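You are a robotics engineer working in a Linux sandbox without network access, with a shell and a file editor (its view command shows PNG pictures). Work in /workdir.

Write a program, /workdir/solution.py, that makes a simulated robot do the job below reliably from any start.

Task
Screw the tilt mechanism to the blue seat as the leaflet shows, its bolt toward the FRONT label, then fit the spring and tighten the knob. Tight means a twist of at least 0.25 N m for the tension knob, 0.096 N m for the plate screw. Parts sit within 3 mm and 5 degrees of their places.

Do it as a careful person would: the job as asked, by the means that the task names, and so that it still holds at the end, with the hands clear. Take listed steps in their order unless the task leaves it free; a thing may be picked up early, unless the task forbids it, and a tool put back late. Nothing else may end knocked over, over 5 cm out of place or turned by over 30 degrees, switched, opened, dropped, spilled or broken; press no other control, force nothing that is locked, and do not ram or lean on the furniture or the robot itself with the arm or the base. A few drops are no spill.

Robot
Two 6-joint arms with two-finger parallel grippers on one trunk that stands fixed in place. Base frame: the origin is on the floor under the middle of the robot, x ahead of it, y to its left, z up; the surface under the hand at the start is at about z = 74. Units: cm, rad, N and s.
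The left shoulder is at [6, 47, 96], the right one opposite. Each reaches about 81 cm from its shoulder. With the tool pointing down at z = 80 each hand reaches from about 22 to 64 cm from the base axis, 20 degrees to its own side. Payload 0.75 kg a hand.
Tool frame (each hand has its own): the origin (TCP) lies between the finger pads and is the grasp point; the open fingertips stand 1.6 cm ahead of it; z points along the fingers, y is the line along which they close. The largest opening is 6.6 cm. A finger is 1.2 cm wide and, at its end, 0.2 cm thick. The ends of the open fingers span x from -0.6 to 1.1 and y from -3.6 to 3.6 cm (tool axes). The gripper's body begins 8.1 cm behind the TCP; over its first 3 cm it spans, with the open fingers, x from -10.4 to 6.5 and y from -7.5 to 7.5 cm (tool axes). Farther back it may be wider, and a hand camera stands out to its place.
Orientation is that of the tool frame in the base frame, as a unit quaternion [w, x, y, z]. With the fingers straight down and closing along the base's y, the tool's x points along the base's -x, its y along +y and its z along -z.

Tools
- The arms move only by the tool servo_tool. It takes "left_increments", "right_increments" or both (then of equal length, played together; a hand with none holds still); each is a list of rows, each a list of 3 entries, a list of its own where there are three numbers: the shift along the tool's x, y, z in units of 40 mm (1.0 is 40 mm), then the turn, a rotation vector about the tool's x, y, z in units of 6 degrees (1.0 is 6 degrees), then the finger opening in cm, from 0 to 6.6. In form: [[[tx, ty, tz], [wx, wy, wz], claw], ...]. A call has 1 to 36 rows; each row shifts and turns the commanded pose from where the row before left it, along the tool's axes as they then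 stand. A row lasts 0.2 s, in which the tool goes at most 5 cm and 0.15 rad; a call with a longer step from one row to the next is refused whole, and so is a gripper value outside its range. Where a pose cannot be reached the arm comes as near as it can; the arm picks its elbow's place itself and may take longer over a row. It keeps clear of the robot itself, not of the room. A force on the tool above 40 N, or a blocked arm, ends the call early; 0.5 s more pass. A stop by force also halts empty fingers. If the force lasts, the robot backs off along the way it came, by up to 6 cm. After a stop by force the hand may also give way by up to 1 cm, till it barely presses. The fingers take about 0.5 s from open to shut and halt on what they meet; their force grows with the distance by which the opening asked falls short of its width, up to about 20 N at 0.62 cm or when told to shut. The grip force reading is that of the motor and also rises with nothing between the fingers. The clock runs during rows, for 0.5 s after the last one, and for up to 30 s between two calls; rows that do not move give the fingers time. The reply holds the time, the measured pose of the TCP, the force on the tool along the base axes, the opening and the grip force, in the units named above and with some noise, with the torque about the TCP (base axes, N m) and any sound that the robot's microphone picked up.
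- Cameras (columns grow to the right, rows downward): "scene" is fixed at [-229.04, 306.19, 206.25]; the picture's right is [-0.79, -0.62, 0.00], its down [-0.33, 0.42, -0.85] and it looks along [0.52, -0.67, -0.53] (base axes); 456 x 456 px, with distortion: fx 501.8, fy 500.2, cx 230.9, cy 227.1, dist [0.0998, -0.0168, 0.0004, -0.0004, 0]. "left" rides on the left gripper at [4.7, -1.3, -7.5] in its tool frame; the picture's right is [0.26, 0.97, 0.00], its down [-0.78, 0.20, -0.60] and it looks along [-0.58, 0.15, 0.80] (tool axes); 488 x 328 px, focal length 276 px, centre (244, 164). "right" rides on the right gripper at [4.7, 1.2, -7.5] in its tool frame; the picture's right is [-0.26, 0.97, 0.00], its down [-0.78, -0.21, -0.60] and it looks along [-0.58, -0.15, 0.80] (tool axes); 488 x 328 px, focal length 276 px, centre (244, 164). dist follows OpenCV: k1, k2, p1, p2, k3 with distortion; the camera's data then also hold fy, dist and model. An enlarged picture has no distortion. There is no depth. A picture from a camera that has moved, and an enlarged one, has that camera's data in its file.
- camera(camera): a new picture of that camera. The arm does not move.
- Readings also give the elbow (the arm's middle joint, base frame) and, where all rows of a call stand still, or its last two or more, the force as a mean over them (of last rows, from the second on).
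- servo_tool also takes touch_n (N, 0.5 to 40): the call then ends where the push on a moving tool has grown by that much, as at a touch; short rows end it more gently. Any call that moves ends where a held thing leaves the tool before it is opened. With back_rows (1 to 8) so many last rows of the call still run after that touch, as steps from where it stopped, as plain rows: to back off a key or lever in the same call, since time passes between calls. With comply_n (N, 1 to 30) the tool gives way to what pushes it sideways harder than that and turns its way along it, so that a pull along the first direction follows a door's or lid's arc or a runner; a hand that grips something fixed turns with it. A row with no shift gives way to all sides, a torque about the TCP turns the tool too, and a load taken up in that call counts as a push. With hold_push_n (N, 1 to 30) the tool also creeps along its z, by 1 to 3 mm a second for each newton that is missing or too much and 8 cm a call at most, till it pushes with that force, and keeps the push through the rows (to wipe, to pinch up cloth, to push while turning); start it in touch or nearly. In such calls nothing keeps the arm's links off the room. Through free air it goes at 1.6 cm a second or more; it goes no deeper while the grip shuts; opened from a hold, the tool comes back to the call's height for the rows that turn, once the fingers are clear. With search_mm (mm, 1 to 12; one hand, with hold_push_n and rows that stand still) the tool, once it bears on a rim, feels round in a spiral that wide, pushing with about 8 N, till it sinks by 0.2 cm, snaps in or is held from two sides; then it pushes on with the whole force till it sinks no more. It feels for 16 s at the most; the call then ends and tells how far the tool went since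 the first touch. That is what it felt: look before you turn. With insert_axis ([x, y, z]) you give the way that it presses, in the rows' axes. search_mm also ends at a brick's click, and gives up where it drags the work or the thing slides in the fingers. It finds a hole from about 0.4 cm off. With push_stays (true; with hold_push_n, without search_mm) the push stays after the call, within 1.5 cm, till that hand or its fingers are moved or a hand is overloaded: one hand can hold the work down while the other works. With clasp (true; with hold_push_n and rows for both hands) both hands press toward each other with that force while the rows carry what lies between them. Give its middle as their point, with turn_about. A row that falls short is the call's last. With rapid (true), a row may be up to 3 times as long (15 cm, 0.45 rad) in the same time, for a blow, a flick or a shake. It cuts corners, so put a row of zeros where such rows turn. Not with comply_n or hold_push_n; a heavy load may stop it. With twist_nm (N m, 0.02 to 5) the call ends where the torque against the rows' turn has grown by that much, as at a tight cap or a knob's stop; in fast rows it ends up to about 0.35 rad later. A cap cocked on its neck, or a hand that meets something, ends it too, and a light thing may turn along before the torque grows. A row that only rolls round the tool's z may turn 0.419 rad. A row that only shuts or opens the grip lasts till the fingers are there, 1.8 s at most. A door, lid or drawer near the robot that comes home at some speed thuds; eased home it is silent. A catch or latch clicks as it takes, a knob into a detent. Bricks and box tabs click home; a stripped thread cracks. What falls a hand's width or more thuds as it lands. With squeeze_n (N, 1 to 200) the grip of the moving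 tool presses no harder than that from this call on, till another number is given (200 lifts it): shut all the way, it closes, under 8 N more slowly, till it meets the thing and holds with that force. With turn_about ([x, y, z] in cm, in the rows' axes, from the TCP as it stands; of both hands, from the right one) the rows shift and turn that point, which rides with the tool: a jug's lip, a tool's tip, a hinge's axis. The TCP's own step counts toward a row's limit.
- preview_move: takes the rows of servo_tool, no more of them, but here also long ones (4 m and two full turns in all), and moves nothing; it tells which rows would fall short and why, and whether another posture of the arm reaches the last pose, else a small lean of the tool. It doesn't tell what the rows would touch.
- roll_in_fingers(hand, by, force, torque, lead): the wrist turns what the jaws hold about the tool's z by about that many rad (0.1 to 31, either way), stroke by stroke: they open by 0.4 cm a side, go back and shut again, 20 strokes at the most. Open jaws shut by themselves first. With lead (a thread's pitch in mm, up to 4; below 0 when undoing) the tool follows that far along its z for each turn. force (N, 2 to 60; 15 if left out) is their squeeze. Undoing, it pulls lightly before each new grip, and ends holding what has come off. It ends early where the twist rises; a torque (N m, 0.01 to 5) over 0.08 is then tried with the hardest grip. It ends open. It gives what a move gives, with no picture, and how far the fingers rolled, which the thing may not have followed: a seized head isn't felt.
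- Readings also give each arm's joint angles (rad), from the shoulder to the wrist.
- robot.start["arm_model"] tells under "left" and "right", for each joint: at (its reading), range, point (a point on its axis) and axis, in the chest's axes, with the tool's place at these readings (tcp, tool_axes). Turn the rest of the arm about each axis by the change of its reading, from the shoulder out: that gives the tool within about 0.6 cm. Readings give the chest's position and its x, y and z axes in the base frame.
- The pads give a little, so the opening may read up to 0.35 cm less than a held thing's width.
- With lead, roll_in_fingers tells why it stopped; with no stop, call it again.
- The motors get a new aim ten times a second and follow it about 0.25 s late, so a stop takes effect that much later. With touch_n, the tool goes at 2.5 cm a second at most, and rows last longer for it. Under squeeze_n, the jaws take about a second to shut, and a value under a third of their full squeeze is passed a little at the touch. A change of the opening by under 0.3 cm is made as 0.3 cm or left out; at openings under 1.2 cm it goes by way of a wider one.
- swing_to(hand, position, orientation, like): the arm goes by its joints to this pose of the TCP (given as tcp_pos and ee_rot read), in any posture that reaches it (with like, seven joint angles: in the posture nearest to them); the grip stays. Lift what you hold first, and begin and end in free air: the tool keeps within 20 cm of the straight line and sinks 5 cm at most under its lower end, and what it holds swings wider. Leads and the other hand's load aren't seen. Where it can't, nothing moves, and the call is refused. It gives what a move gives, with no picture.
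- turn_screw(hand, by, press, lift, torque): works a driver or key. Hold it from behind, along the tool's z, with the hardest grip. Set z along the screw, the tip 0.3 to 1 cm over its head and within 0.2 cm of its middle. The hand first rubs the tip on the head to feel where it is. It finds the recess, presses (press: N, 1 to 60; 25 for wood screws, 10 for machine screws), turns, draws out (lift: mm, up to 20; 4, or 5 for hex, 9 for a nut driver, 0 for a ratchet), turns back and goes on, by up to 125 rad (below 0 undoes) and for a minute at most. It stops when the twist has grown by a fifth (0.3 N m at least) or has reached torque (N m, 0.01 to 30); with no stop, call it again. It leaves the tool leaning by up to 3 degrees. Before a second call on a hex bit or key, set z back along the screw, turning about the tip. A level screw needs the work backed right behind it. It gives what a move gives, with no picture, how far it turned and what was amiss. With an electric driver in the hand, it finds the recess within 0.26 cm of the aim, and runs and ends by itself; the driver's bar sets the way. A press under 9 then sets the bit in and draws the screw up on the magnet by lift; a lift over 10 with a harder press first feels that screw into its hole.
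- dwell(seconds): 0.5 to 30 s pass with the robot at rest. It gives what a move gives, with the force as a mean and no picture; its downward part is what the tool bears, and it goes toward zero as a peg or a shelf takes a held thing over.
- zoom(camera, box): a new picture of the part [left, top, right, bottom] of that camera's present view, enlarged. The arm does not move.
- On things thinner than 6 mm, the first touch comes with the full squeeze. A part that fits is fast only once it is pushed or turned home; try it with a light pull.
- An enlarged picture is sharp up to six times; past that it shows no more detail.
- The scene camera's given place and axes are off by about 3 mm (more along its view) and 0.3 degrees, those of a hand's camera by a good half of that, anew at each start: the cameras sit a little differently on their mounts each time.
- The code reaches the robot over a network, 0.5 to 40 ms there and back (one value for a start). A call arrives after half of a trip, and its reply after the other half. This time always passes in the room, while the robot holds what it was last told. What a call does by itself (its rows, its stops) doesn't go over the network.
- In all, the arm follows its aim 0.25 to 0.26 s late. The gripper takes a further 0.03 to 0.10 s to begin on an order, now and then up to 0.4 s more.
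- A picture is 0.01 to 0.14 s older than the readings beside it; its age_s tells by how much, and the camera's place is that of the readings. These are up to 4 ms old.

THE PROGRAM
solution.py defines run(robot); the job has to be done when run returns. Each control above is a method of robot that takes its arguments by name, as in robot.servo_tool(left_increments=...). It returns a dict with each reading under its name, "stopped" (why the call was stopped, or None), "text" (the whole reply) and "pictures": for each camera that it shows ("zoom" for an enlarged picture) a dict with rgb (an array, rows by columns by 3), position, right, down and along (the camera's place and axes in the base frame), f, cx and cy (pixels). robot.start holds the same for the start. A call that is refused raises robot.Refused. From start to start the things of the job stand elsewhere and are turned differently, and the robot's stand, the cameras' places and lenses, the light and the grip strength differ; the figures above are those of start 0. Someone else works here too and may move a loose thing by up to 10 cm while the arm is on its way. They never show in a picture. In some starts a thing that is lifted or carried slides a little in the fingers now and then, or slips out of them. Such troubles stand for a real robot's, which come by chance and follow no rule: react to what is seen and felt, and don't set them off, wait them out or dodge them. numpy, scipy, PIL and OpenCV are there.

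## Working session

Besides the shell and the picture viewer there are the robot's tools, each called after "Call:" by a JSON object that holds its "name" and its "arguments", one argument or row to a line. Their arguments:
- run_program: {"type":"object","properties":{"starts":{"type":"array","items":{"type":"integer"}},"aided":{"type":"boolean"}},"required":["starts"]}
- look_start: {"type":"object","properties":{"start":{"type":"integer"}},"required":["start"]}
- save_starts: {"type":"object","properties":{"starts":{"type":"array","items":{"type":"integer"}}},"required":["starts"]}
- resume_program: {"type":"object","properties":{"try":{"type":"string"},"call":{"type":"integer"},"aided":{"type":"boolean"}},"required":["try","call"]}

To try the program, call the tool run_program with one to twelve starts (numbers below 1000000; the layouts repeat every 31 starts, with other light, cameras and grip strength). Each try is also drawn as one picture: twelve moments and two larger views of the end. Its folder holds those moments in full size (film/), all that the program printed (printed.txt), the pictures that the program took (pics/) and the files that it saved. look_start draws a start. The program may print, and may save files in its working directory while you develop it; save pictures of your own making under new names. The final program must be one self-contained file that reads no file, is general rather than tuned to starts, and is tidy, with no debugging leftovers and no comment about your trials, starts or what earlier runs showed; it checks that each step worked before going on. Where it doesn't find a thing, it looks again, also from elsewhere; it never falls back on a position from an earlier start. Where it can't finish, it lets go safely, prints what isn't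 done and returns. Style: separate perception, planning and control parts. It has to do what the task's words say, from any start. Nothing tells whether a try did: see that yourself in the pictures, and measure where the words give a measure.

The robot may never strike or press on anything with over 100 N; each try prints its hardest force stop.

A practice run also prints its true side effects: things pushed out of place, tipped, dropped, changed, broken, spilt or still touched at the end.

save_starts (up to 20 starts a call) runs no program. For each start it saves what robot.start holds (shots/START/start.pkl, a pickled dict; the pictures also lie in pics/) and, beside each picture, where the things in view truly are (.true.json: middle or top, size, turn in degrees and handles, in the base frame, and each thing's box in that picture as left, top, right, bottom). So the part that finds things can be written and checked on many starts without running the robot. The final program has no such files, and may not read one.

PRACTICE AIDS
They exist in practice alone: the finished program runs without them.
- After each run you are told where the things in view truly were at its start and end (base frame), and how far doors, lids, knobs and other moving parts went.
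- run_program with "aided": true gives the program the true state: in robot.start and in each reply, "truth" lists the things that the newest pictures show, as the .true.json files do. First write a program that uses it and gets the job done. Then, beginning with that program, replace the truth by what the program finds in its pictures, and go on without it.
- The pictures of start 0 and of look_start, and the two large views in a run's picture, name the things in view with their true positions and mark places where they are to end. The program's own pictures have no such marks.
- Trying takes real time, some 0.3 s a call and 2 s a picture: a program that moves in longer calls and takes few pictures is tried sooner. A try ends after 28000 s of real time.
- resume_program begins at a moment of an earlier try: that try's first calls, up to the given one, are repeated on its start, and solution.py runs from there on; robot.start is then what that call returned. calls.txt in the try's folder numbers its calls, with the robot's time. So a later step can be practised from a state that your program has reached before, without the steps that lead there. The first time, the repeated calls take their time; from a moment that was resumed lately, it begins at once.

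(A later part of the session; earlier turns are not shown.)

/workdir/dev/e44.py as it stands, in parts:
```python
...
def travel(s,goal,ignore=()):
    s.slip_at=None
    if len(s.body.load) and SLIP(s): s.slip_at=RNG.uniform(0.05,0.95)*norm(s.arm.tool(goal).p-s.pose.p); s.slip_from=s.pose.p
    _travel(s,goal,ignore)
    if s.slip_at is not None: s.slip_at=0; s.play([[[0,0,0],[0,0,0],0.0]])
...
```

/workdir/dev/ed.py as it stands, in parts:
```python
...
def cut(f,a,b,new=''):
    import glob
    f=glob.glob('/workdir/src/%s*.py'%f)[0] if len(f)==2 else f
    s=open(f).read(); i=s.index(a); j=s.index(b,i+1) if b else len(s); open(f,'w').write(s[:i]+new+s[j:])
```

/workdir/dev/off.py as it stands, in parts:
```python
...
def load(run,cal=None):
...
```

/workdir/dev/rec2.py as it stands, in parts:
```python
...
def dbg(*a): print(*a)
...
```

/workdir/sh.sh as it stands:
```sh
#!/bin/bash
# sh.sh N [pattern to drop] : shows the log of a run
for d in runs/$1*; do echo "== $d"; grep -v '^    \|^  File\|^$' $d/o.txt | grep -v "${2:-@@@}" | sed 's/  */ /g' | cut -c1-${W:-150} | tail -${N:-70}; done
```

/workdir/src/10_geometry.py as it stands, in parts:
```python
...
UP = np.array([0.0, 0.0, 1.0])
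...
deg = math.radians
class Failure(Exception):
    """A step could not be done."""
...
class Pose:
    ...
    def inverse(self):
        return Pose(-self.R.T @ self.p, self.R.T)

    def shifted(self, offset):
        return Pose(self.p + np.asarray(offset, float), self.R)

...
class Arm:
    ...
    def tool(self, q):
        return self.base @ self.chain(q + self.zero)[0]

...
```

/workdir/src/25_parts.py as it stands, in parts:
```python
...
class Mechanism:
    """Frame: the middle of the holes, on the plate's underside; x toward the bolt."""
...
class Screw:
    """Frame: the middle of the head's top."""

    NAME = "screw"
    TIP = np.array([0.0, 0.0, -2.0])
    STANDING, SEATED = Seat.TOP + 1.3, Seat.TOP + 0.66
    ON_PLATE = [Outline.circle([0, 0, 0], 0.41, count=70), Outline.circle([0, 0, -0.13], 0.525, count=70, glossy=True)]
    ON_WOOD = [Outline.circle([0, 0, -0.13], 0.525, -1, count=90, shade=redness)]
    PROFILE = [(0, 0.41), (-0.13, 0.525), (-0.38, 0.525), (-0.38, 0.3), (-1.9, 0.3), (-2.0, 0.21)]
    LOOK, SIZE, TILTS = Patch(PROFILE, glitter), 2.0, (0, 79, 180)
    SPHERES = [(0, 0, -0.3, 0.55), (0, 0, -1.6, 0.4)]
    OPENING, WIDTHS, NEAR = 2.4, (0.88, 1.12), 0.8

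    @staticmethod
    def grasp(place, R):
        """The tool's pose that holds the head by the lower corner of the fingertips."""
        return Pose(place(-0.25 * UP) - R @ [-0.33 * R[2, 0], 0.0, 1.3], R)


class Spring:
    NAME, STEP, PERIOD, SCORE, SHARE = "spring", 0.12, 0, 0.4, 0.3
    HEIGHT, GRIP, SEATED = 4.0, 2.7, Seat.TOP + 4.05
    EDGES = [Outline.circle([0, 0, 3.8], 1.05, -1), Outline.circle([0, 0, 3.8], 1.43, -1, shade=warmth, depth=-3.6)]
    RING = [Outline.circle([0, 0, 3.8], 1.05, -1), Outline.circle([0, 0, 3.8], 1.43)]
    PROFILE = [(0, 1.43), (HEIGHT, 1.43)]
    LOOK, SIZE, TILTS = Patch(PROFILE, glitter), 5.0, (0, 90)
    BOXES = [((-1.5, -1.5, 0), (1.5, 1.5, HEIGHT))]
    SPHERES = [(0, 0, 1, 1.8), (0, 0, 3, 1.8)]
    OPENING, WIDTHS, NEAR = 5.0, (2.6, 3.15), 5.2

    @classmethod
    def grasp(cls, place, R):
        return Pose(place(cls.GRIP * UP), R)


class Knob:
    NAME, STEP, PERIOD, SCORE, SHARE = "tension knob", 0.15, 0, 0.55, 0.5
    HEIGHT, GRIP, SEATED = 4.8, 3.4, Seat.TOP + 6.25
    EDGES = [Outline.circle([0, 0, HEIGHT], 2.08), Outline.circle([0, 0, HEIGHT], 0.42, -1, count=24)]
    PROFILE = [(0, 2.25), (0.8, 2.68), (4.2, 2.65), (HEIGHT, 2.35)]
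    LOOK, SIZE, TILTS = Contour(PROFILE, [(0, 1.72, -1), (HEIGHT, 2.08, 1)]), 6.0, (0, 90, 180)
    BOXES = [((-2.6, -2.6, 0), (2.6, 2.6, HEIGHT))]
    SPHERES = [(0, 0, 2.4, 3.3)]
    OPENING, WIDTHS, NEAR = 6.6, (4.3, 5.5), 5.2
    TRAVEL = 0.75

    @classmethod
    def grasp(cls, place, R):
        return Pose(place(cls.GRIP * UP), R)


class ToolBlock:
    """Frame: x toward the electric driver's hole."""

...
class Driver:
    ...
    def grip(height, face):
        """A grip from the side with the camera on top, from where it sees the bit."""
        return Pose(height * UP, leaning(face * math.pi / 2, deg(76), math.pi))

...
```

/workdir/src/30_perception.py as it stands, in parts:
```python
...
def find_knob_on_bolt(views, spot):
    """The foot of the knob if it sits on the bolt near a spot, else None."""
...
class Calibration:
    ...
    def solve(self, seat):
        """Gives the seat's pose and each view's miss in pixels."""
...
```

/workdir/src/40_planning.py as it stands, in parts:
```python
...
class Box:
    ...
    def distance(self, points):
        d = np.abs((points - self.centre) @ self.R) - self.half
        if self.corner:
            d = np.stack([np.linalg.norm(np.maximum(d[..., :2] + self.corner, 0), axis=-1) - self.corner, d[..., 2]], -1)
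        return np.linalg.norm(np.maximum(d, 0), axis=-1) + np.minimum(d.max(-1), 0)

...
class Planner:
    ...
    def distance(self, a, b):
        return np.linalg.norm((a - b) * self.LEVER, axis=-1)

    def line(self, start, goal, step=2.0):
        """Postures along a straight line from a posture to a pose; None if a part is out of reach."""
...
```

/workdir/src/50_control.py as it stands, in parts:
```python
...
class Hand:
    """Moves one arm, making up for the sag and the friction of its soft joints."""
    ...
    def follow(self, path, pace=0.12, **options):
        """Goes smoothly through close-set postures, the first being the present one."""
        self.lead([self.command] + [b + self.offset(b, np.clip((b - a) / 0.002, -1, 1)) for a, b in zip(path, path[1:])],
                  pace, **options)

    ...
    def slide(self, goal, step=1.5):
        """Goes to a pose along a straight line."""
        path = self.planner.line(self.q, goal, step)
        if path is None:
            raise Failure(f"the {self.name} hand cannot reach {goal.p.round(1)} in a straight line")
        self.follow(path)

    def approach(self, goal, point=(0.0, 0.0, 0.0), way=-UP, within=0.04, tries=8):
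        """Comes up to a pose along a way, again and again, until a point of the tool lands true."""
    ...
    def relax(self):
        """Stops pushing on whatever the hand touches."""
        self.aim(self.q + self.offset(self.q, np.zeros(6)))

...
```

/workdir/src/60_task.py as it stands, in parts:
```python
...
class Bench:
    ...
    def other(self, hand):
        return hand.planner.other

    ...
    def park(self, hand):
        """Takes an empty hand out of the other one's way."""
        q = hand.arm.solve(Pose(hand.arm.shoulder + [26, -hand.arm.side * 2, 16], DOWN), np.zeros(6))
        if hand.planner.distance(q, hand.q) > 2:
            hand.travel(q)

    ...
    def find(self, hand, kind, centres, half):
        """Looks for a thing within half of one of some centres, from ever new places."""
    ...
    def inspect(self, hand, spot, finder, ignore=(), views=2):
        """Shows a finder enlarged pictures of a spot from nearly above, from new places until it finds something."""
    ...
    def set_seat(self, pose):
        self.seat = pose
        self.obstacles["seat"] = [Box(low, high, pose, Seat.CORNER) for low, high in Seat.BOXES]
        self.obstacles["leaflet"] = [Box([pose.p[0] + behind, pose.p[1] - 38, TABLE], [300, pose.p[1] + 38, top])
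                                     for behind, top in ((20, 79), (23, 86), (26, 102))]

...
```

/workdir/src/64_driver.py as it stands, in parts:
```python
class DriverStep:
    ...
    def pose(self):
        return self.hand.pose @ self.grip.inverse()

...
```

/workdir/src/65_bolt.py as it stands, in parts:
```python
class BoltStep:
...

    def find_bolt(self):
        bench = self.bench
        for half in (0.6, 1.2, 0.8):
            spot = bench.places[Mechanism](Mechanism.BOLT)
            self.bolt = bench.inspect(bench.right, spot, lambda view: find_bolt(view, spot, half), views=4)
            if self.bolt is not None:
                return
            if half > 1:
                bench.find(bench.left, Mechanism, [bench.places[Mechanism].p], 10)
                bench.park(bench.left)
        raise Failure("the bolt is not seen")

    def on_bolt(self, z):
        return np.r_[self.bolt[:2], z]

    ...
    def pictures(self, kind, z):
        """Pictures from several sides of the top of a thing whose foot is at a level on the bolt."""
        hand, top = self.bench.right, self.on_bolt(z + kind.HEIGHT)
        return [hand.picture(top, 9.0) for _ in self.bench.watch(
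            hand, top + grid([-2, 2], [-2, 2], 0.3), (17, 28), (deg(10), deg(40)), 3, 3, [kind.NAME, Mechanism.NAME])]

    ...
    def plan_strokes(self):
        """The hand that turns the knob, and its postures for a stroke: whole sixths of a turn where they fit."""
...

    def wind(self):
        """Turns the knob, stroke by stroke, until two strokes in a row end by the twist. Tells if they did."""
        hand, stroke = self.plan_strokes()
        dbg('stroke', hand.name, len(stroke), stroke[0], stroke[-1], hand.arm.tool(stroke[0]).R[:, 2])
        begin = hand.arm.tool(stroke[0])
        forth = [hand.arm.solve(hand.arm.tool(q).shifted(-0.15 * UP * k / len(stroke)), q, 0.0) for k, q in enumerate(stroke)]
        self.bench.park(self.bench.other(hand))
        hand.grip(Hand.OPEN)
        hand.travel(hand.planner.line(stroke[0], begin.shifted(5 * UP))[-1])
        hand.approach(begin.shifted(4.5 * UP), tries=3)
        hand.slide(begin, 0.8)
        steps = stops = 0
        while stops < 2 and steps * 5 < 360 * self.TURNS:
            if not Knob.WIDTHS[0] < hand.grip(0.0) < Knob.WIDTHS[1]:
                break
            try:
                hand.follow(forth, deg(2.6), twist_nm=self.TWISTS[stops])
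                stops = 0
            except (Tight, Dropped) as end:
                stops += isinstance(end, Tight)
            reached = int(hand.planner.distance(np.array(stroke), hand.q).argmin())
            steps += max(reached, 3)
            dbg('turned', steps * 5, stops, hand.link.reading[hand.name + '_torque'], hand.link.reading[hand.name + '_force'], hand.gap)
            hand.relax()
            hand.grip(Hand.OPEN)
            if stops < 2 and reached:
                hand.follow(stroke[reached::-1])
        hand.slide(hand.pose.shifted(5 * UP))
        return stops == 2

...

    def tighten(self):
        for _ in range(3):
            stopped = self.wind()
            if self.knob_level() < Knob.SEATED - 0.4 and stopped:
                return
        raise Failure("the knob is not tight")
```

```bash
cd /workdir && cat dev/e44.py dev/rec2.py ck.sh par.sh dev/ed.py; N=140 W=220 ./sh.sh 101_start132 | tail -75
```

```text
def stages(rb,J):
    B=J.__dict__.setdefault('B',BoltStep(J)); S=J.__dict__.setdefault('S',ScrewStep(J)); D=J.__dict__.setdefault('D',DriverStep(J))
    return (('cal',lambda:print(J.calibrate().round(2),J.seat.p)),('mech',MechanismStep(J).run),('right',J.survey_tools),('screws',S.run),('driver',S.run,D.run),('spring',lambda:B.fit(Spring)),('knob',lambda:B.fit(Knob)),('tight',B.tighten))
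def upto(rb,J,last=None):
    import builtins
    done=J.__dict__.setdefault('done',[])
    for name,*fs in stages(rb,J):
        if name not in done:
            for k in range(3):
                try:
                    for f in fs: f()
                    break
                except Exception as e:
                    print('STEPFAIL',traceback.format_exc()); builtins.print(name,repr(e)[:200]); J.stand_down()
            else: return
            done.append(name); ckpt(rb,J,name)
        if name==last: return
def body(rb,J):
    upto(rb,J); J.finish()
def run(robot): guarded(robot,body)
# emulated slips: SLIP(hand) tells whether this carry is to be dropped
SLIP=lambda hand: False
RNG=np.random.default_rng(1)
_travel,_play=Hand.travel,Hand.play
def travel(s,goal,ignore=()):
    s.slip_at=None
    if len(s.body.load) and SLIP(s): s.slip_at=RNG.uniform(0.05,0.95)*norm(s.arm.tool(goal).p-s.pose.p); s.slip_from=s.pose.p
    _travel(s,goal,ignore)
    if s.slip_at is not None: s.slip_at=0; s.play([[[0,0,0],[0,0,0],0.0]])
def play(s,rows,**o):
    if getattr(s,'slip_at',None) is None: return _play(s,rows,**o)
    P=s.pose
    for n,r in enumerate(rows):
        P=P@Pose(np.array(r[0])*4,exp_rot(np.array(r[1])*deg(6)))
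        if norm(P.p-s.slip_from)>=s.slip_at:
            s.slip_at=None; g=max(s.gap+0.35,1.25); z=[[0,0,0],[0,0,0],g]
            _play(s,rows[:n]+[[r[0],r[1],g] for r in (rows[n:]+[z]*3)[:3]]+[z]*2); s.command=s.q; s.grip(0.0); s.rest(1.0)
            print('SLIPPED at',s.pose.p.round(1),s.gap,[(t['name'][:12],t['centre'],t.get('tilt')) for t in truth(s.link.reading,'') if norm((t['centre']-s.pose.p)[:2])<12 and 'seat' not in t['name'] and 'mech' not in t['name']])
            raise Dropped('emulated')
    return _play(s,rows,**o)
Hand.travel,Hand.play=travel,play
import pickle,time
np.set_printoptions(precision=3, suppress=True, linewidth=170)
class Rec:
    def __init__(s, robot):
        s.base = 0; s._r = robot; s.start = robot.start; s.Refused = robot.Refused; s.log = [('start', {}, robot.start)]; s.t0=time.time()
    def __getattr__(s, name):
        def f(**kw):
            try: o = getattr(s._r, name)(**kw)
            except s.Refused as e:
                print('REFUSED',name,str(e)[:150]); raise
            s.log.append((name, kw, o)); return o
        return f
    def save(s): pickle.dump(s.log, open('log.pkl', 'wb')); print('real %.0f s, %d calls'%(time.time()-s.t0,len(s.log)))
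CAL={4:{'left': [0.01401, -0.00215, -0.00964, -0.04375, -0.00688, -0.02042, -0.00768, -0.11561, -0.05139, 0.00386, 0.00635, 0.0669, 0.04458, 0.06517, -0.00172, 0.00097, 1e-05], 'right': [0.00781, 0.00171, -0.00201, -0.02454, -0.01719, -0.00305, -0.00291, 0.1145, -0.04471, -0.00158, -0.00147, 0.16434, 0.15966, 0.01816, -0.00291, -0.00055, -0.00013]},
8:{'left': [-0.00342, 0.00643, 0.00664, -0.00038, -0.01755, 0.06659, -0.00189, 0.03259, 0.06862, -0.0007, -0.0085, -0.04134, -0.15075, 0.11043, -0.00192, 0.0006, -7e-05], 'right': [-0.00108, 0.00014, 0.00035, 0.01371, -0.02479, 0.0022, -0.00523, -0.03483, -0.03796, 0.00101, -0.00035, 0.22588, 0.05596, -0.46636, 0.00058, 0.00087, 1e-05]}}
def truth(o,name): return [t for t in o.get('truth',[]) if name in t['name']]
def notes(o): return [l[:150] for l in o['text'].split('\n') if not any(l.startswith(k) for k in ('t:','left_','right_','chest','head pan','left joints','right joints','stops so far','stopped in'))]
def tr(o,*names):
    for t in o.get('truth',[]):
        if any(n in t['name'] for n in names): print('     ',t['name'][:22],t['centre'],'yaw',t.get('yaw'),'tilt',t.get('tilt'),t.get('now',''))
def sayt(rb,H,tip=(0,0,0),tag=''):
    o=H.link.reading; P=H.pose
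    print('#%d'%(len(rb.log)-1),'t%.1f'%o['t'],tag,H.name[0],P(tip).round(2),'F',o.get(H.name+'_mean force',o[H.name+'_force']),'T',o[H.name+'_torque'],'gap',H.gap,o['stopped'] or '',notes(o) or '')
import io,base64,zlib
def ckpt(rb,J,name):
    J.link.call('dwell',seconds=0.5)
    class P(pickle.Pickler):
        def persistent_id(s,o):
            if o is rb: return 'robot'
            if o is J.link.reading: return 'reading'
            if isinstance(o,type) and globals().get(o.__name__) is o and o.__module__==Pose.__module__: return o.__name__
            if isinstance(o,View): return 'None'
    for h in (J.left,J.right): h._joints=None,None
    b=io.BytesIO(); P(b).dump(J); n=len(rb.log)-1+rb.base
    pickle.dump((n,b.getvalue()),open(name+'.ck','wb')); print('checkpoint',name,'call',n,'t',J.link.reading['t'],'cpu %.0f'%time.process_time())
def restore(rb,blob=None):
    n,b=pickle.loads(blob or zlib.decompress(base64.b64decode(CKPT if not isinstance(CKPT,dict) else CKPT[min(CKPT,key=lambda t:abs(t-rb.start["t"]))])))
    class U(pickle.Unpickler):
        def persistent_load(s,k): return rb if k=='robot' else rb.start if k=='reading' else None if k=='None' else globals()[k]
    rb.base=n; J=U(io.BytesIO(b)).load()
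    for h in (J.left,J.right): h.body.__dict__.setdefault('weight',0.0)
    J.set_seat(J.seat); J.__dict__.setdefault('heads',[None]*4)
    return J
import traceback
def guarded(robot,body):
    rb=Rec(robot); import builtins; f=open('o.txt','w')
    globals()['print']=lambda *a: builtins.print('#%d'%(len(rb.log)-1+rb.base),*a,file=f,flush=True)
    try: body(rb,restore(rb) if 'CKPT' in globals() else Bench(rb))
    except Exception as e:
        print(traceback.format_exc()); builtins.print(repr(e)[:300])
    finally: rb.save(); f.close()
_restore=restore
def restore(rb,blob=None):
    J=_restore(rb,blob); J.obstacles['wall']=[Box([-50,-300,0],[300,-61,300])]
    for h in (J.left,J.right): h.__dict__.setdefault('lag',np.zeros(6)); h.__dict__.setdefault('origin',h.command); h.__dict__.setdefault('pivot',None); J.link.__dict__.setdefault('clicks',0)
    return J
def dbg(*a): print(*a)
Box.corner=0.0
Planner.shunned=np.zeros((0,6))
Bench.lost=None
Bench.starts={}
ScrewStep.drift=np.zeros((4,3))
#!/bin/bash
# ck.sh checkpointfile devfile
cd /workdir; cat src/[1-6]*.py dev/rec2.py $2 > solution.py
python - "$1" >> solution.py <<'P'
import sys,base64,zlib,pickle
b=open(sys.argv[1],'rb').read(); print('CKPT=%r'%base64.b64encode(zlib.compress(b))); print('call',pickle.loads(b)[0],file=sys.stderr)
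P
#!/bin/bash
# par.sh name devfile runs... : embeds several checkpoints, chosen by the clock at the resume
cd /workdir; n=$1; f=$2; shift; shift; cat src/[1-6]*.py dev/rec2.py $f > solution.py
python - $n "$@" >> solution.py <<'P'
import sys,base64,zlib,pickle
d={}
for r in sys.argv[2:]:
    b=open(f'{r}/{sys.argv[1]}.ck','rb').read(); n=pickle.loads(b)[0]; L=pickle.load(open(r+'/log.pkl','rb'))
    first=[l for l in open(r+'/o.txt') if 'checkpoint '+sys.argv[1]+' ' in l][-1].split(); t=float(first[first.index('t')+1])
    d[t]=base64.b64encode(zlib.compress(b)); print(r,'call',n,file=sys.stderr)
print('CKPT=%r'%d)
P
def sub(f,a,b,n=1):
    import glob
    f=glob.glob('/workdir/src/%s*.py'%f)[0] if len(f)==2 else f
    s=open(f).read(); assert a in s,(f,a); open(f,'w').write(s.replace(a,b,n))
def cut(f,a,b,new=''):
    import glob
    f=glob.glob('/workdir/src/%s*.py'%f)[0] if len(f)==2 else f
    s=open(f).read(); i=s.index(a); j=s.index(b,i+1) if b else len(s); open(f,'w').write(s[:i]+new+s[j:])
#524 press [-0.064 -0.052 -0.921] 0
#526 press [-0.023 -0.034 -0.954] 1
#530 out 3 [-0.056 0.33 0.896] 0.049792814234807414
#532 drive right 1 (np.float64(0.0), array([ 1.003, 0.727, 1.082, -1.081, 0.419, -1.962]), array([ True]))
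#532 travel True [array([ 35., 10., 100.]), array([50., 9., 99.])]
#535 body 0.77
#536 bit 0.56 [ 0.068 -0.086 0. ]
#536 look [ 0.001 -0.063 0.005] [-0.21 0.075 -0.032]
#536 head 0.81 [0. 0. 0.]
#543 hover [ 0.002 -0.026 0.317]
#546 press [ 0.005 -0.022 -0.275] 0
#548 press [ 0.03 0.006 -0.311] 0
#550 press [ 0.051 -0.009 -0.438] 0
#552 press [-0.022 -0.058 -0.591] 0
#554 press [-0.027 -0.055 -0.724] 0
#556 press [-0.062 -0.073 -0.935] 0
#558 press [-0.033 -0.052 -0.94 ] 1
#562 out 3 [0.101 0.476 1.269] 0.04185898601237592
#564 travel True [array([ 50., 10., 100.]), array([ 47., -10., 102.]), array([ 47., -41., 100.])]
#569 body 0.83
#570 bit 0.23 [ 0.039 -0.082 0.006]
#570 look [-0.01 1.226 -0.388] [ 4.296 -0.23 0.108]
#571 mouth 0.49 [0.3 0.99 0. ]
#583 travel True [array([ 47., -41., 100.]), array([ 47., -41., 101.])]
#586 body 0.82
#587 bit 0.23 [ 0.053 -0.078 0. ]
#587 look [ 0. 0.005 -0.004] [ 0.016 0.001 -0.001]
#588 mouth 0.74 [0.06 0.03 0. ]
#601 body 0.82
#602 bit 0.31 [ 0.129 -0.182 -0. ]
#602 look [ 0.001 0.026 -0.014] [ 0.1 -0.006 0.003]
#604 back [0.113 0.04 0.028] -0.2454713298946265
#614 driver (array([ 0.093, -0.118, -0. ]), -0.21705046371321002)
#629 level 0.91 [ 0.03 -0.03 0.1 ]
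#638 level 0.85 [0.09 0. 0. ]
#651 level 0.87 [0. 0.03 0. ]
#661 level 0.82 [-0.03 -0.03 0.1 ]
#662 checkpoint driver call 662 t 731.7 cpu 49
#665 bolt 0.84 [ 0. -0.02 0. ]
#679 stands 0.68
#685 gap 2.9 [ 0.165 0.052 -0.026] (0, 0) [ 0. 0. -1.]
#689 travel True [array([ 38., -24., 80.]), array([ 38., -24., 94.]), array([41., -7., 94.])]
#707 lowered [0.118 0.082 0.019]
#720 ring 0.76
#721 checkpoint spring call 721 t 798.0 cpu 53
#733 stands 0.93
#739 gap 5.32 [ 0.035 0.022 -0.075] (0, 0) [-0. -0. -1.]
#743 travel True [array([ 38., -34., 81.]), array([ 34., -29., 95.]), array([41., -7., 95.])]
#756 lowered [0.084 0.009 0.001]
#769 knob 0.48 [ 0.022 -0.058 0.014]
#770 checkpoint knob call 770 t 855.1 cpu 56
#770 stroke right 61 [ 0.849 0.71 1.056 -0.014 1.402 -2.618] [ 0.849 0.71 1.056 -0.014 1.402 2.618] [-0. -0. -1.]
#783 turned 300 0 [-0.16, 0.05, 0.07] [1.2, -0.1, 0.0] 5.29
#792 turned 600 0 [0.03, -0.03, 0.07] [-0.6, 0.0, 0.2] 5.3
#801 turned 900 0 [-0.09, -0.24, 0.02] [-0.5, -0.2, 0.6] 5.3
#810 turned 1200 0 [0.04, -0.11, 0.01] [-0.1, -0.9, 0.2] 5.32
#819 turned 1500 0 [0.05, -0.02, 0.06] [-0.2, -0.2, 0.2] 5.33
#828 turned 1800 0 [-0.1, -0.32, 0.06] [0.9, 2.4, 0.0] 5.3
#837 turned 2100 0 [0.0, 0.5, 0.02] [2.9, 3.5, 1.2] 5.33
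#845 turned 2320 0 [-0.03, 0.02, 0.02] [0.5, 1.4, -0.9] 0.0
#862 knob 0.06 [-0.543 0.308 -0.009]
#871 knob 0.07 [-0.527 0.06 -0.43 ]
#880 knob 0.06 [-0.238 -0.061 0.398]
#880 STEPFAIL Traceback (most recent call last):
<run_path>.Failure: the knob is not seen on the bolt
#882 stroke right 61 [ 0.849 0.71 1.056 -0.014 1.402 -2.618] [ 0.849 0.71 1.056 -0.014 1.402 2.618] [-0. -0. -1.]
#894 STEPFAIL Traceback (most recent call last):
<run_path>.Dropped: right hand: stopped in row 5 (right hand): the held thing left the tool; the commanded pose is now the measured one
#898 stroke right 61 [ 0.849 0.71 1.056 -0.014 1.402 -2.618] [ 0.849 0.71 1.056 -0.014 1.402 2.618] [-0. -0. -1.]
#916 knob 0.07 [-1.55 0.385 0.187]
#926 knob 0.08 [-1.083 -0.767 -0.022]
#935 knob 0.07 [-0.848 -1.252 0.027]
#935 STEPFAIL Traceback (most recent call last):
<run_path>.Failure: the knob is not seen on the bolt
#941 real 1131 s, 942 calls
```

```bash
cd /workdir && cat > t83.py <<'E'
import pickle,sys,numpy as np
L=pickle.load(open(sys.argv[1]+'/log.pkl','rb'))
h=sys.argv[4] if len(sys.argv)>4 else 'right'
for i in range(int(sys.argv[2]),int(sys.argv[3])):
    n,kw,o=L[i]
    if h+'_tcp_pos' not in o: print(i,n); continue
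    rows=kw.get(h+'_increments')
    print(i,n,len(rows) if rows else '',{k:v for k,v in kw.items() if 'incr' not in k and k not in('hand','position','orientation','like')},'t',o['t'],o[h+'_tcp_pos'],'q6',o[h+'_joint angles'][-1],'F',o[h+'_force'],'T',o[h+'_torque'],'gap',o[h+'_finger_gap'],o[h+'_gripper_force'],o['stopped'] or '',[l[:120] for l in o['text'].split('\n') if 'heard' in l])
E
python t83.py runs/101_start132 826 848; cat dev/e50.py | tail -40; ls runs | tail -15
```

```text
826 servo_tool 36 {'twist_nm': 0.42} t 1105.9 [41.16, -7.46, 89.17] q6 0.344 F [-2.8, -1.9, 0.1] T [0.22, 0.12, 0.08] gap 5.3 22.2  []
827 servo_tool 36 {'twist_nm': 0.42} t 1113.6 [41.16, -7.38, 89.13] q6 1.92 F [0.9, 0.9, 0.4] T [-0.19, 0.42, 0.04] gap 5.3 22.4  []
828 servo_tool 18 {'twist_nm': 0.42} t 1117.7 [41.2, -7.36, 89.12] q6 2.611 F [0.9, 2.4, 0.0] T [-0.1, -0.32, 0.06] gap 5.3 22.8  []
829 swing_to  {} t 1118.4 [41.2, -7.36, 89.12] q6 2.611 F [3.0, 2.5, 1.6] T [0.03, 0.44, 0.0] gap 5.3 22.8  []
830 servo_tool 3 {} t 1119.8 [41.24, -7.33, 89.11] q6 2.611 F [2.6, 2.7, 0.1] T [-0.05, 0.11, -0.02] gap 6.6 0.0  []
831 servo_tool 36 {} t 1127.5 [41.26, -7.34, 89.39] q6 -0.435 F [-3.0, -4.2, -0.7] T [0.05, -0.04, 0.0] gap 6.6 0.1  []
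832 servo_tool 26 {} t 1133.2 [41.18, -7.43, 89.19] q6 -2.613 F [-0.9, -1.2, 0.2] T [0.04, -0.02, 0.02] gap 6.6 0.0  []
833 servo_tool 3 {} t 1134.5 [41.2, -7.44, 89.18] q6 -2.616 F [0.1, 1.5, 0.6] T [-0.24, -0.14, -0.01] gap 5.33 23.1  []
834 servo_tool 36 {'twist_nm': 0.42} t 1142.3 [41.19, -7.45, 89.17] q6 -1.225 F [-2.7, -2.6, 0.6] T [0.21, -0.38, 0.01] gap 5.34 23.2  []
835 servo_tool 36 {'twist_nm': 0.42} t 1150.1 [41.19, -7.43, 89.14] q6 0.344 F [-1.8, -2.2, 0.8] T [0.07, -0.15, 0.09] gap 5.33 22.8  []
836 servo_tool 36 {'twist_nm': 0.42} t 1157.8 [41.19, -7.42, 89.11] q6 1.918 F [2.6, 1.0, 0.5] T [-0.21, 0.47, 0.03] gap 5.33 23.5  []
837 servo_tool 18 {'twist_nm': 0.42} t 1161.9 [41.2, -7.42, 89.1] q6 2.615 F [2.9, 3.5, 1.2] T [0.0, 0.5, 0.02] gap 5.33 23.6  []
838 swing_to  {} t 1162.6 [41.2, -7.42, 89.1] q6 2.615 F [2.4, 2.3, 0.9] T [-0.03, 0.43, 0.0] gap 5.33 23.5  []
839 servo_tool 3 {} t 1163.9 [41.22, -7.4, 89.09] q6 2.615 F [2.9, 3.0, 0.1] T [-0.02, 0.1, -0.01] gap 6.6 0.1  []
840 servo_tool 36 {} t 1171.7 [41.19, -7.37, 89.12] q6 -0.436 F [0.2, 0.3, -0.2] T [0.02, -0.02, -0.02] gap 6.6 0.0  []
841 servo_tool 26 {} t 1177.4 [41.23, -7.37, 89.12] q6 -2.615 F [3.0, 3.2, 0.7] T [-0.04, 0.13, 0.0] gap 6.6 0.1  []
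842 servo_tool 3 {} t 1178.9 [41.21, -7.42, 89.13] q6 -2.615 F [-2.3, -2.7, 0.2] T [0.16, -0.1, 0.05] gap 5.33 23.1  []
843 servo_tool 36 {'twist_nm': 0.42} t 1187.9 [41.18, -7.41, 89.12] q6 -1.272 F [-1.2, -1.6, -0.1] T [0.09, -0.18, 0.45] gap 5.33 22.8  []
844 servo_tool 36 {'twist_nm': 0.42} t 1199.2 [40.6, -7.44, 89.1] q6 0.262 F [-8.3, -9.3, -0.2] T [0.23, 0.04, 0.83] gap 4.97 19.4  []
845 servo_tool 36 {'twist_nm': 0.42} t 1204.5 [38.96, -5.59, 89.27] q6 1.206 F [0.5, 1.4, -0.9] T [-0.03, 0.02, 0.02] gap 0.0 16.3 stopped in row 20 (right hand): the held thing left the tool; the commanded pose is now the measured one []
846 swing_to  {} t 1205.3 [38.94, -5.62, 89.27] q6 1.206 F [-0.6, -1.1, -1.1] T [0.02, -0.08, 0.03] gap 0.0 16.4  []
847 servo_tool 3 {} t 1206.8 [38.97, -5.63, 89.29] q6 1.206 F [1.1, -0.1, -0.9] T [-0.04, 0.07, 0.01] gap 6.57 0.0  []
            else: return
            done.append(name); ckpt(rb,J,name)
        if name==last: return
def body(rb,J):
    upto(rb,J); J.stand_down()
def run(robot): guarded(robot,body)
# emulated slips: SLIP(hand) tells whether this carry is to be dropped
SLIP=lambda hand: False
RNG=np.random.default_rng(1)
_travel,_play=Hand.travel,Hand.play
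def travel(s,goal,ignore=()):
    s.slip_at=None
    if len(s.body.load) and SLIP(s): s.slip_at=RNG.uniform(0.05,0.95)*norm(s.arm.tool(goal).p-s.pose.p); s.slip_from=s.pose.p
    _travel(s,goal,ignore)
    if s.slip_at is not None: s.slip_at=0; s.play([[[0,0,0],[0,0,0],0.0]])
def play(s,rows,**o):
    if getattr(s,'slip_at',None) is None: return _play(s,rows,**o)
    P=s.pose
    for n,r in enumerate(rows):
        P=P@Pose(np.array(r[0])*4,exp_rot(np.array(r[1])*deg(6)))
        if norm(P.p-s.slip_from)>=s.slip_at:
            s.slip_at=None; g=max(s.gap+0.35,1.25); z=[[0,0,0],[0,0,0],g]
            _play(s,rows[:n]+[[r[0],r[1],g] for r in (rows[n:]+[z]*3)[:3]]+[z]*2); s.command=s.q; s.grip(0.0); s.rest(1.0)
            print('SLIPPED at',s.pose.p.round(1),s.gap,[(t['name'][:12],t['centre'],t.get('tilt')) for t in truth(s.link.reading,'') if norm((t['centre']-s.pose.p)[:2])<12 and 'seat' not in t['name'] and 'mech' not in t['name']])
            raise Dropped('emulated')
    return _play(s,rows,**o)
Hand.travel,Hand.play=travel,play
def body(rb,J):
    B=J.B; hand,stroke=B.plan_strokes(); begin=hand.arm.tool(stroke[0])
    B.knob_level(); hand,stroke=B.plan_strokes(); begin=hand.arm.tool(stroke[0])
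    hand.grip(Hand.OPEN); hand.travel(hand.planner.line(stroke[0], begin.shifted(5 * UP))[-1]); hand.approach(begin.shifted(4.5 * UP), tries=3); hand.slide(begin, 0.8)
    print(hand.grip(0.0))
    fine=np.linspace(stroke[0],stroke[1],3)
    path=[a+(b-a)*t for a,b in zip(stroke,stroke[1:]) for t in (0,0.4,0.7)][:30]
    for a,b in zip(path,path[1:]):
        try: hand.follow([a,b],deg(1.0))
        except Failure as e: print(e)
        o=hand.link.reading; hand.picture()
        T=rb.log[-1][2].get('truth',[])
        print('%.1f'%np.degrees(log_rot(hand.pose.R@begin.R.T)[2]),o[hand.name+'_torque'],o[hand.name+'_force'],hand.gap,[(t['name'][:8],t.get('yaw'),t['centre'][:2]) for t in T if 'knob' in t['name'] or 'mech' in t['name']])
098_start119
098_start120
098_start121
098_start122
098_start123
099_start111
100_start116
101_start124
101_start125
101_start126
101_start127
101_start128
101_start129
101_start130
101_start132
```

```bash
cd /workdir && cp -r src src_bak_0300 && cat dev/off.py && cat > /tmp/e.py <<'E'
exec(open('dev/ed.py').read())
cut('65','    def wind(self):','    def tighten(self):','''    @staticmethod
    def turn(hand, stroke, twist):
        """Turns what the hand grips through a stroke; tells if the twist ended that.

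        The twist counts from the beginning of a call, so each part of the stroke begins slack.
        """
        for k in range(0, len(stroke) - 1, 12):
            try:
                hand.follow(stroke[k:k + 13], deg(2.6), twist_nm=twist)
            except (Tight, Dropped) as end:
                return isinstance(end, Tight)
            finally:
                dbg('   part', k, hand.link.reading[hand.name + '_torque'], hand.link.reading[hand.name + '_force'], hand.gap)
                hand.relax()
        return False

    def wind(self):
        """Turns the knob, stroke by stroke, until two strokes in a row end by the twist. Tells if they did."""
        hand, stroke = self.plan_strokes()
        dbg('stroke', hand.name, len(stroke), stroke[0], stroke[-1], hand.arm.tool(stroke[0]).R[:, 2])
        begin = hand.arm.tool(stroke[0])
        forth = [hand.arm.solve(hand.arm.tool(q).shifted(-0.15 * UP * k / len(stroke)), q, 0.0) for k, q in enumerate(stroke)]
        self.bench.park(self.bench.other(hand))
        hand.grip(Hand.OPEN)
        hand.travel(hand.planner.line(stroke[0], begin.shifted(5 * UP))[-1])
        hand.approach(begin.shifted(4.5 * UP), tries=3)
        hand.slide(begin, 0.8)
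        steps = stops = 0
        while stops < 2 and steps * 5 < 360 * self.TURNS and Knob.WIDTHS[0] < hand.grip(0.0) < Knob.WIDTHS[1]:
            stops = stops + 1 if self.turn(hand, forth, self.TWISTS[stops]) else 0
            reached, gripped = int(hand.planner.distance(np.array(stroke), hand.q).argmin()), hand.gap > Knob.WIDTHS[0]
            steps += max(reached, 3)
            dbg('turned', steps * 5, stops)
            hand.grip(Hand.OPEN)
            if not gripped:
                break
            if stops < 2 and reached:
                hand.follow(stroke[reached::-1])
        hand.grip(Hand.OPEN)
        hand.slide(hand.pose.shifted(5 * UP))
        return stops == 2

    def knob_level(self):
        """How high the knob's foot is on the bolt, whose place is noted anew."""
        for attempt in range(4):
            z = Knob.SEATED - Knob.TRAVEL * (0.3 if attempt % 2 else 1.0)
            foot = find_knob_on_bolt(self.pictures(Knob, z), self.on_bolt(z))
            if foot is not None:
                self.bolt = np.r_[foot[:2], self.bolt[2]]
                return foot[2]
            if attempt == 1:
                self.bolt = self.find_mechanism()
        raise Failure("the knob is not seen on the bolt")

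''')
cut('65','    def find_bolt(self):','    def on_bolt','''    def find_mechanism(self):
        """Looks for the mechanism anew, as the seat may have shifted; gives where the bolt's end is then."""
        bench = self.bench
        old = bench.places[Mechanism]
        bench.park(bench.right)
        bench.find(bench.left, Mechanism, [old.p], 10)
        bench.set_seat(bench.places[Mechanism] @ old.inverse() @ bench.seat)
        bench.park(bench.left)
        return bench.places[Mechanism](Mechanism.BOLT)

    def find_bolt(self):
        bench = self.bench
        for half in (0.6, 1.2, 0.8):
            spot = self.find_mechanism() if half == 0.8 else bench.places[Mechanism](Mechanism.BOLT)
            self.bolt = bench.inspect(bench.right, spot, lambda view: find_bolt(view, spot, half), views=4)
            if self.bolt is not None:
                return
        raise Failure("the bolt is not seen")

''')
E
python /tmp/e.py; cat > t84.py <<'E'
import json,glob,numpy as np
for s in range(31):
    T=json.load(open(glob.glob(f'shots/{s}/pics/*scene*.true.json')[0]))
    T=T if isinstance(T,list) else T['things']
    if s==0: print([t['name'] for t in T], T[0])
    out=[]
    for t in T:
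        if any(k in t['name'] for k in('seat','spring','knob','electric')): out.append('%s %s %s'%(t['name'][:8],np.round((t.get('centre') or t.get('top'))[:2],1),t.get('yaw')))
    print(s,out)
E
python t84.py
```

```text
import glob,sys
for f_ in sorted(glob.glob('/workdir/src/[1-6]*.py')): exec(compile(open(f_).read(),f_,'exec'))
exec(open('/workdir/dev/rec2.py').read())
def load(run,cal=None):
    L=pickle.load(open(run+'/log.pkl','rb')); st=L[0][2]
    A={h:Arm(h,st) for h in ('left','right')}
    if cal:
        for h in A: A[h].calibrate(cal[h])
    last=st; out={}; prev=st
    for i,(n,kw,o) in enumerate(L):
        if 'left_tcp_pos' in o and n not in ('camera','zoom'): prev=last; last=o
        if n in('camera','zoom') and kw['camera']!='scene':
            h=kw['camera']; pic=list(o['pictures'].values())[0]
            v=View(A[h],A[h].joints_of(last),last[h+'_finger_gap'],pic); v.reply=o; v.last=last; v.prev=prev; v.i=i; v.pic=pic; out[i]=v
    return out,L,A
def tri(obs):
    A=np.zeros((3,3)); b=np.zeros(3)
    for v,uv in obs:
        d=unit(v.rays(uv)); M=np.eye(3)-np.outer(d,d); A+=M; b+=M@v.pose.p
    P=np.linalg.solve(A,b); return P,[round(norm(v.project(P)-uv),1) for v,uv in obs]
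def ortho(v,F,z,xr,yr,s=30):
    xs=np.arange(xr[0],xr[1],1/s); ys=np.arange(yr[1],yr[0],-1/s); X,Y=np.meshgrid(xs,ys)
    return v.sample(F(np.dstack([X,Y,np.full_like(X,z)])))[...,::-1].clip(0,255).astype('u1')
def tile(ims,cols,out='m1.png'):
    h=max(i.shape[0] for i in ims); w=max(i.shape[1] for i in ims)
    ims=[np.pad(i if i.ndim==3 else np.dstack([i]*3),((0,h-i.shape[0]+2),(0,w-i.shape[1]+2),(0,0))).clip(0,255).astype('u1') for i in ims]
    while len(ims)%cols: ims.append(np.zeros_like(ims[0]))
    cv2.imwrite(out,np.vstack([np.hstack(ims[i:i+cols]) for i in range(0,len(ims),cols)]))
def bgr(v): return np.ascontiguousarray(v.rgb[...,::-1]).astype('u1')
def gam(im,g=0.6): return (255*(np.clip(im,0,255)/255.)**g).astype('u1')
def loadcal(run):
    c=pickle.load(open(run+'/cal.pkl','rb')); V,L,A=load(run,c); return V,L,A,Pose(*c['seat']),c['n']

class _RB:
    def __init__(s,st): s.start=st; s.base=0; s.Refused=Exception
def loadck(run,name='cal',src=None):
    L=pickle.load(open(run+'/log.pkl','rb')); J=restore(_RB(L[-1][2] if 'left_tcp_pos' in L[-1][2] else L[0][2]),open((src or run)+'/'+name+'.ck','rb').read())
    A={'left':J.left.arm,'right':J.right.arm}; last=L[0][2]; V={}
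    base=0 if 'arm_model' in L[0][2] and L[0][2]['t']==0 else pickle.load(open((src or run)+'/'+name+'.ck','rb'))[0]
    for i,(n,kw,o) in enumerate(L):
        if 'left_tcp_pos' in o and n not in ('camera','zoom'): last=o
        if n in('camera','zoom') and kw['camera']!='scene':
            h=kw['camera']; oh='left' if h=='right' else 'right'; pic=list(o['pictures'].values())[0]
            b=Body(A[oh]); b.opening=last[oh+'_finger_gap']; c,r=b.spheres(A[oh].joints_of(last))
            v=View(A[h],A[h].joints_of(last),last[h+'_finger_gap'],pic,(c[0],r)); v.reply=o; v.last=last; v.i=i+base; V[i+base]=v
    return J,V,{i+base:l for i,l in enumerate(L)}
def draw(v,outlines,pose,s=2):
    im=cv2.resize(gam(bgr(v),0.7),None,fx=s,fy=s,interpolation=cv2.INTER_CUBIC)
    for o in outlines:
        p=o.at(pose,v.pose.p); sh=v.shows(p.points,3,0.25)
        for uv,k in zip(v.project(p.points),sh):
            if abs(uv).max()<2000: cv2.circle(im,tuple((uv*s).astype(int).tolist()),1,(0,255,0) if k else (0,0,255),-1)
    return im
['blue typist seat', 'tilt mechanism', 'tension knob', 'plate screw', 'electric cross screwdriver', 'way bar (green end pushed in: it drives in; red: o', 'cross screwdriver', 'screw block', 'tool block'] {'name': 'blue typist seat', 'centre': [47.0, 3.5, 76.9], 'size': [36.0, 38.0, 5.8], 'yaw': -90.0, 'tilt': 0, 'foot_top_z': [74.0, 79.8], 'box': [169, 85, 222, 107]}
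0 ['blue typ [47.   3.5] -90.0', 'tension  [ 41.6 -31.6] -64.0', 'electric [ 53.2 -35.9] -114.0']
1 ['blue typ [60.9  6.3] -92.0', 'tension  [ 52.6 -24.7] -123.0', 'tension  [ 51.4 -33.5] -80.0', 'electric [ 63.4 -35.3] -79.0', 'electric [ 63.4 -35.2] None']
2 ['blue typ [52.2  5. ] 93.0', 'tension  [ 49.4 -20.3] -72.0', 'tension  [ 43.7 -30.5] -48.0', 'electric [ 63.5 -34.6] -89.0', 'electric [ 63.6 -34.6] None']
3 ['blue typ [56.9  4.7] -90.0', 'tension  [ 57.  -18.2] -67.0', 'tension  [ 61.  -26.9] -73.0', 'electric [ 74.5 -33.5] -72.0', 'electric [ 74.5 -33.4] None']
4 ['blue typ [45.4  1. ] -89.0', 'tension  [ 40.5 -26.6] -73.0', 'tension  [ 39.  -35.8] -82.0', 'electric [ 50.1 -34.8] -127.0']
5 ['blue typ [46.4  5. ] -91.0', 'tension  [ 47.2 -16.9] 78.0', 'tension  [ 35.9 -35.6] -99.0', 'electric [ 56.6 -32.3] -98.0']
6 ['blue typ [50.8  4.8] -89.0', 'tension  [ 50.5 -23.8] -104.0', 'tension  [ 47.9 -33.3] -115.0', 'electric [ 65.2 -31. ] -61.0', 'electric [ 65.3 -31. ] None']
7 ['blue typ [50.7  5. ] -94.0', 'tension  [ 47.3 -17.9] 22.0', 'tension  [ 43.3 -29. ] -97.0', 'electric [ 57.8 -32. ] -103.0', 'electric [ 57.9 -32. ] None']
8 ['blue typ [41.3 -1.5] -93.0', 'tension  [ 37.7 -23.9] -92.0', 'tension  [ 37.1 -34.1] 41.0', 'electric [ 46.6 -41.3] -93.0']
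9 ['blue typ [49.   4.3] -95.0', 'tension  [ 40.1 -22.6] -92.0', 'tension  [ 42.  -35.6] -94.0', 'electric [ 52.8 -34. ] -103.0']
10 ['blue typ [52.8  0. ] -90.0', 'tension  [ 48.1 -24. ] -89.0', 'tension  [ 46.4 -35.4] -99.0', 'electric [ 57.8 -36. ] -125.0', 'electric [ 57.8 -36.1] None']
11 ['blue typ [42.5  0.9] -89.0', 'tension  [ 42.8 -20.6] -96.0', 'tension  [ 37.1 -38.1] -93.0', 'electric [ 57.9 -33.7] -93.0']
12 ['blue typ [46.4  2.3] -92.0', 'tension  [ 38.7 -21.8] -93.0', 'tension  [ 39.8 -32.4] -102.0', 'electric [ 56.1 -34.7] -72.0', 'electric [ 56.1 -34.6] None']
13 ['blue typ [52.8  0.7] -86.0', 'tension  [ 50.5 -31. ] -112.0', 'tension  [ 46.8 -38.8] -57.0', 'electric [ 65.4 -35.1] -80.0']
14 ['blue typ [52.8  2. ] -89.0', 'tension  [ 40.7 -20.5] 111.0', 'tension  [ 45.9 -32.6] -81.0', 'electric [ 59.2 -32.2] -89.0']
15 ['blue typ [48.5  3.4] -94.0', 'tension  [ 38.9 -25.4] 91.0', 'tension  [ 42.7 -35.9] -84.0', 'electric [ 56.  -34.9] -100.0']
16 ['blue typ [42.4  4.2] -95.0', 'tension  [ 33.5 -25.5] 109.0', 'tension  [ 35.3 -36. ] -17.0', 'electric [ 49.  -36.8] -98.0']
17 ['blue typ [50.3  4.7] -85.0', 'tension  [ 46.4 -26.5] -86.0', 'tension  [ 47.3 -36.1] -67.0', 'electric [ 58.  -34.4] -102.0', 'electric [ 58.1 -34.4] None']
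18 ['blue typ [49.4  6.2] -92.0', 'tension  [ 41.7 -19. ] -112.0', 'tension  [ 38.3 -33.2] 80.0', 'electric [ 53.3 -31.6] -118.0']
19 ['blue typ [57.7  4.4] -85.0', 'tension  [ 50.5 -25.8] -64.0', 'tension  [ 60.6 -25.2] -128.0', 'electric [ 72.4 -33.2] -115.0', 'electric [ 72.5 -33.2] None']
20 ['blue typ [46.1 -0.4] -92.0', 'tension  [ 41.1 -27. ] -112.0', 'tension  [ 40.8 -36.1] -89.0', 'electric [ 53.  -35.6] -126.0', 'electric [ 53.1 -35.6] None']
21 ['blue typ [47.7  3.7] -94.0', 'tension  [ 51.2 -21.6] -99.0', 'tension  [ 42.3 -28.3] -7.0', 'electric [ 63.5 -31.7] -110.0', 'electric [ 63.6 -31.7] None']
22 ['blue typ [42.8 -1.5] -96.0', 'tension  [ 32.2 -26.6] -133.0', 'tension  [ 33.2 -36.2] -166.0', 'electric [ 45.9 -40.2] -122.0', 'electric [ 46.  -40.2] None']
23 ['blue typ [48.7  3.2] -90.0', 'tension  [ 42.3 -36.6] 123.0', 'electric [ 67.3 -31.3] -62.0']
24 ['blue typ [47.9  5.2] -86.0', 'tension  [ 41.  -24.4] -107.0', 'tension  [ 39.1 -34.5] 20.0', 'electric [ 51.7 -34.3] -106.0']
25 ['blue typ [57.1  0.2] -90.0', 'tension  [ 48.7 -38.1] 103.0', 'electric [ 60.7 -38. ] -105.0']
26 ['blue typ [47.7  3.4] -90.0', 'tension  [ 41.3 -33.3] -97.0', 'electric [ 60.  -33.7] -123.0', 'electric [ 60.1 -33.7] None']
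27 ['blue typ [52.5  4.2] -89.0', 'tension  [ 38.8 -18. ] -86.0', 'electric [ 64.2 -33.7] -112.0', 'electric [ 64.3 -33.7] None']
28 ['blue typ [41.7  5.9] -88.0', 'tension  [ 35.3 -19.9] -123.0', 'tension  [ 38.9 -27.5] -76.0', 'electric [ 50.4 -29.6] -78.0']
29 ['blue typ [57.8  6.2] -89.0', 'tension  [ 48.7 -24.7] -83.0', 'tension  [ 55.4 -28.6] 82.0', 'electric [ 69.7 -29.7] -112.0']
30 ['blue typ [48.5  4.8] -96.0', 'tension  [ 40.2 -22.1] -112.0', 'tension  [ 45.4 -30. ] -149.0', 'electric [ 57.8 -36.2] -81.0', 'electric [ 57.9 -36.2] None']
```

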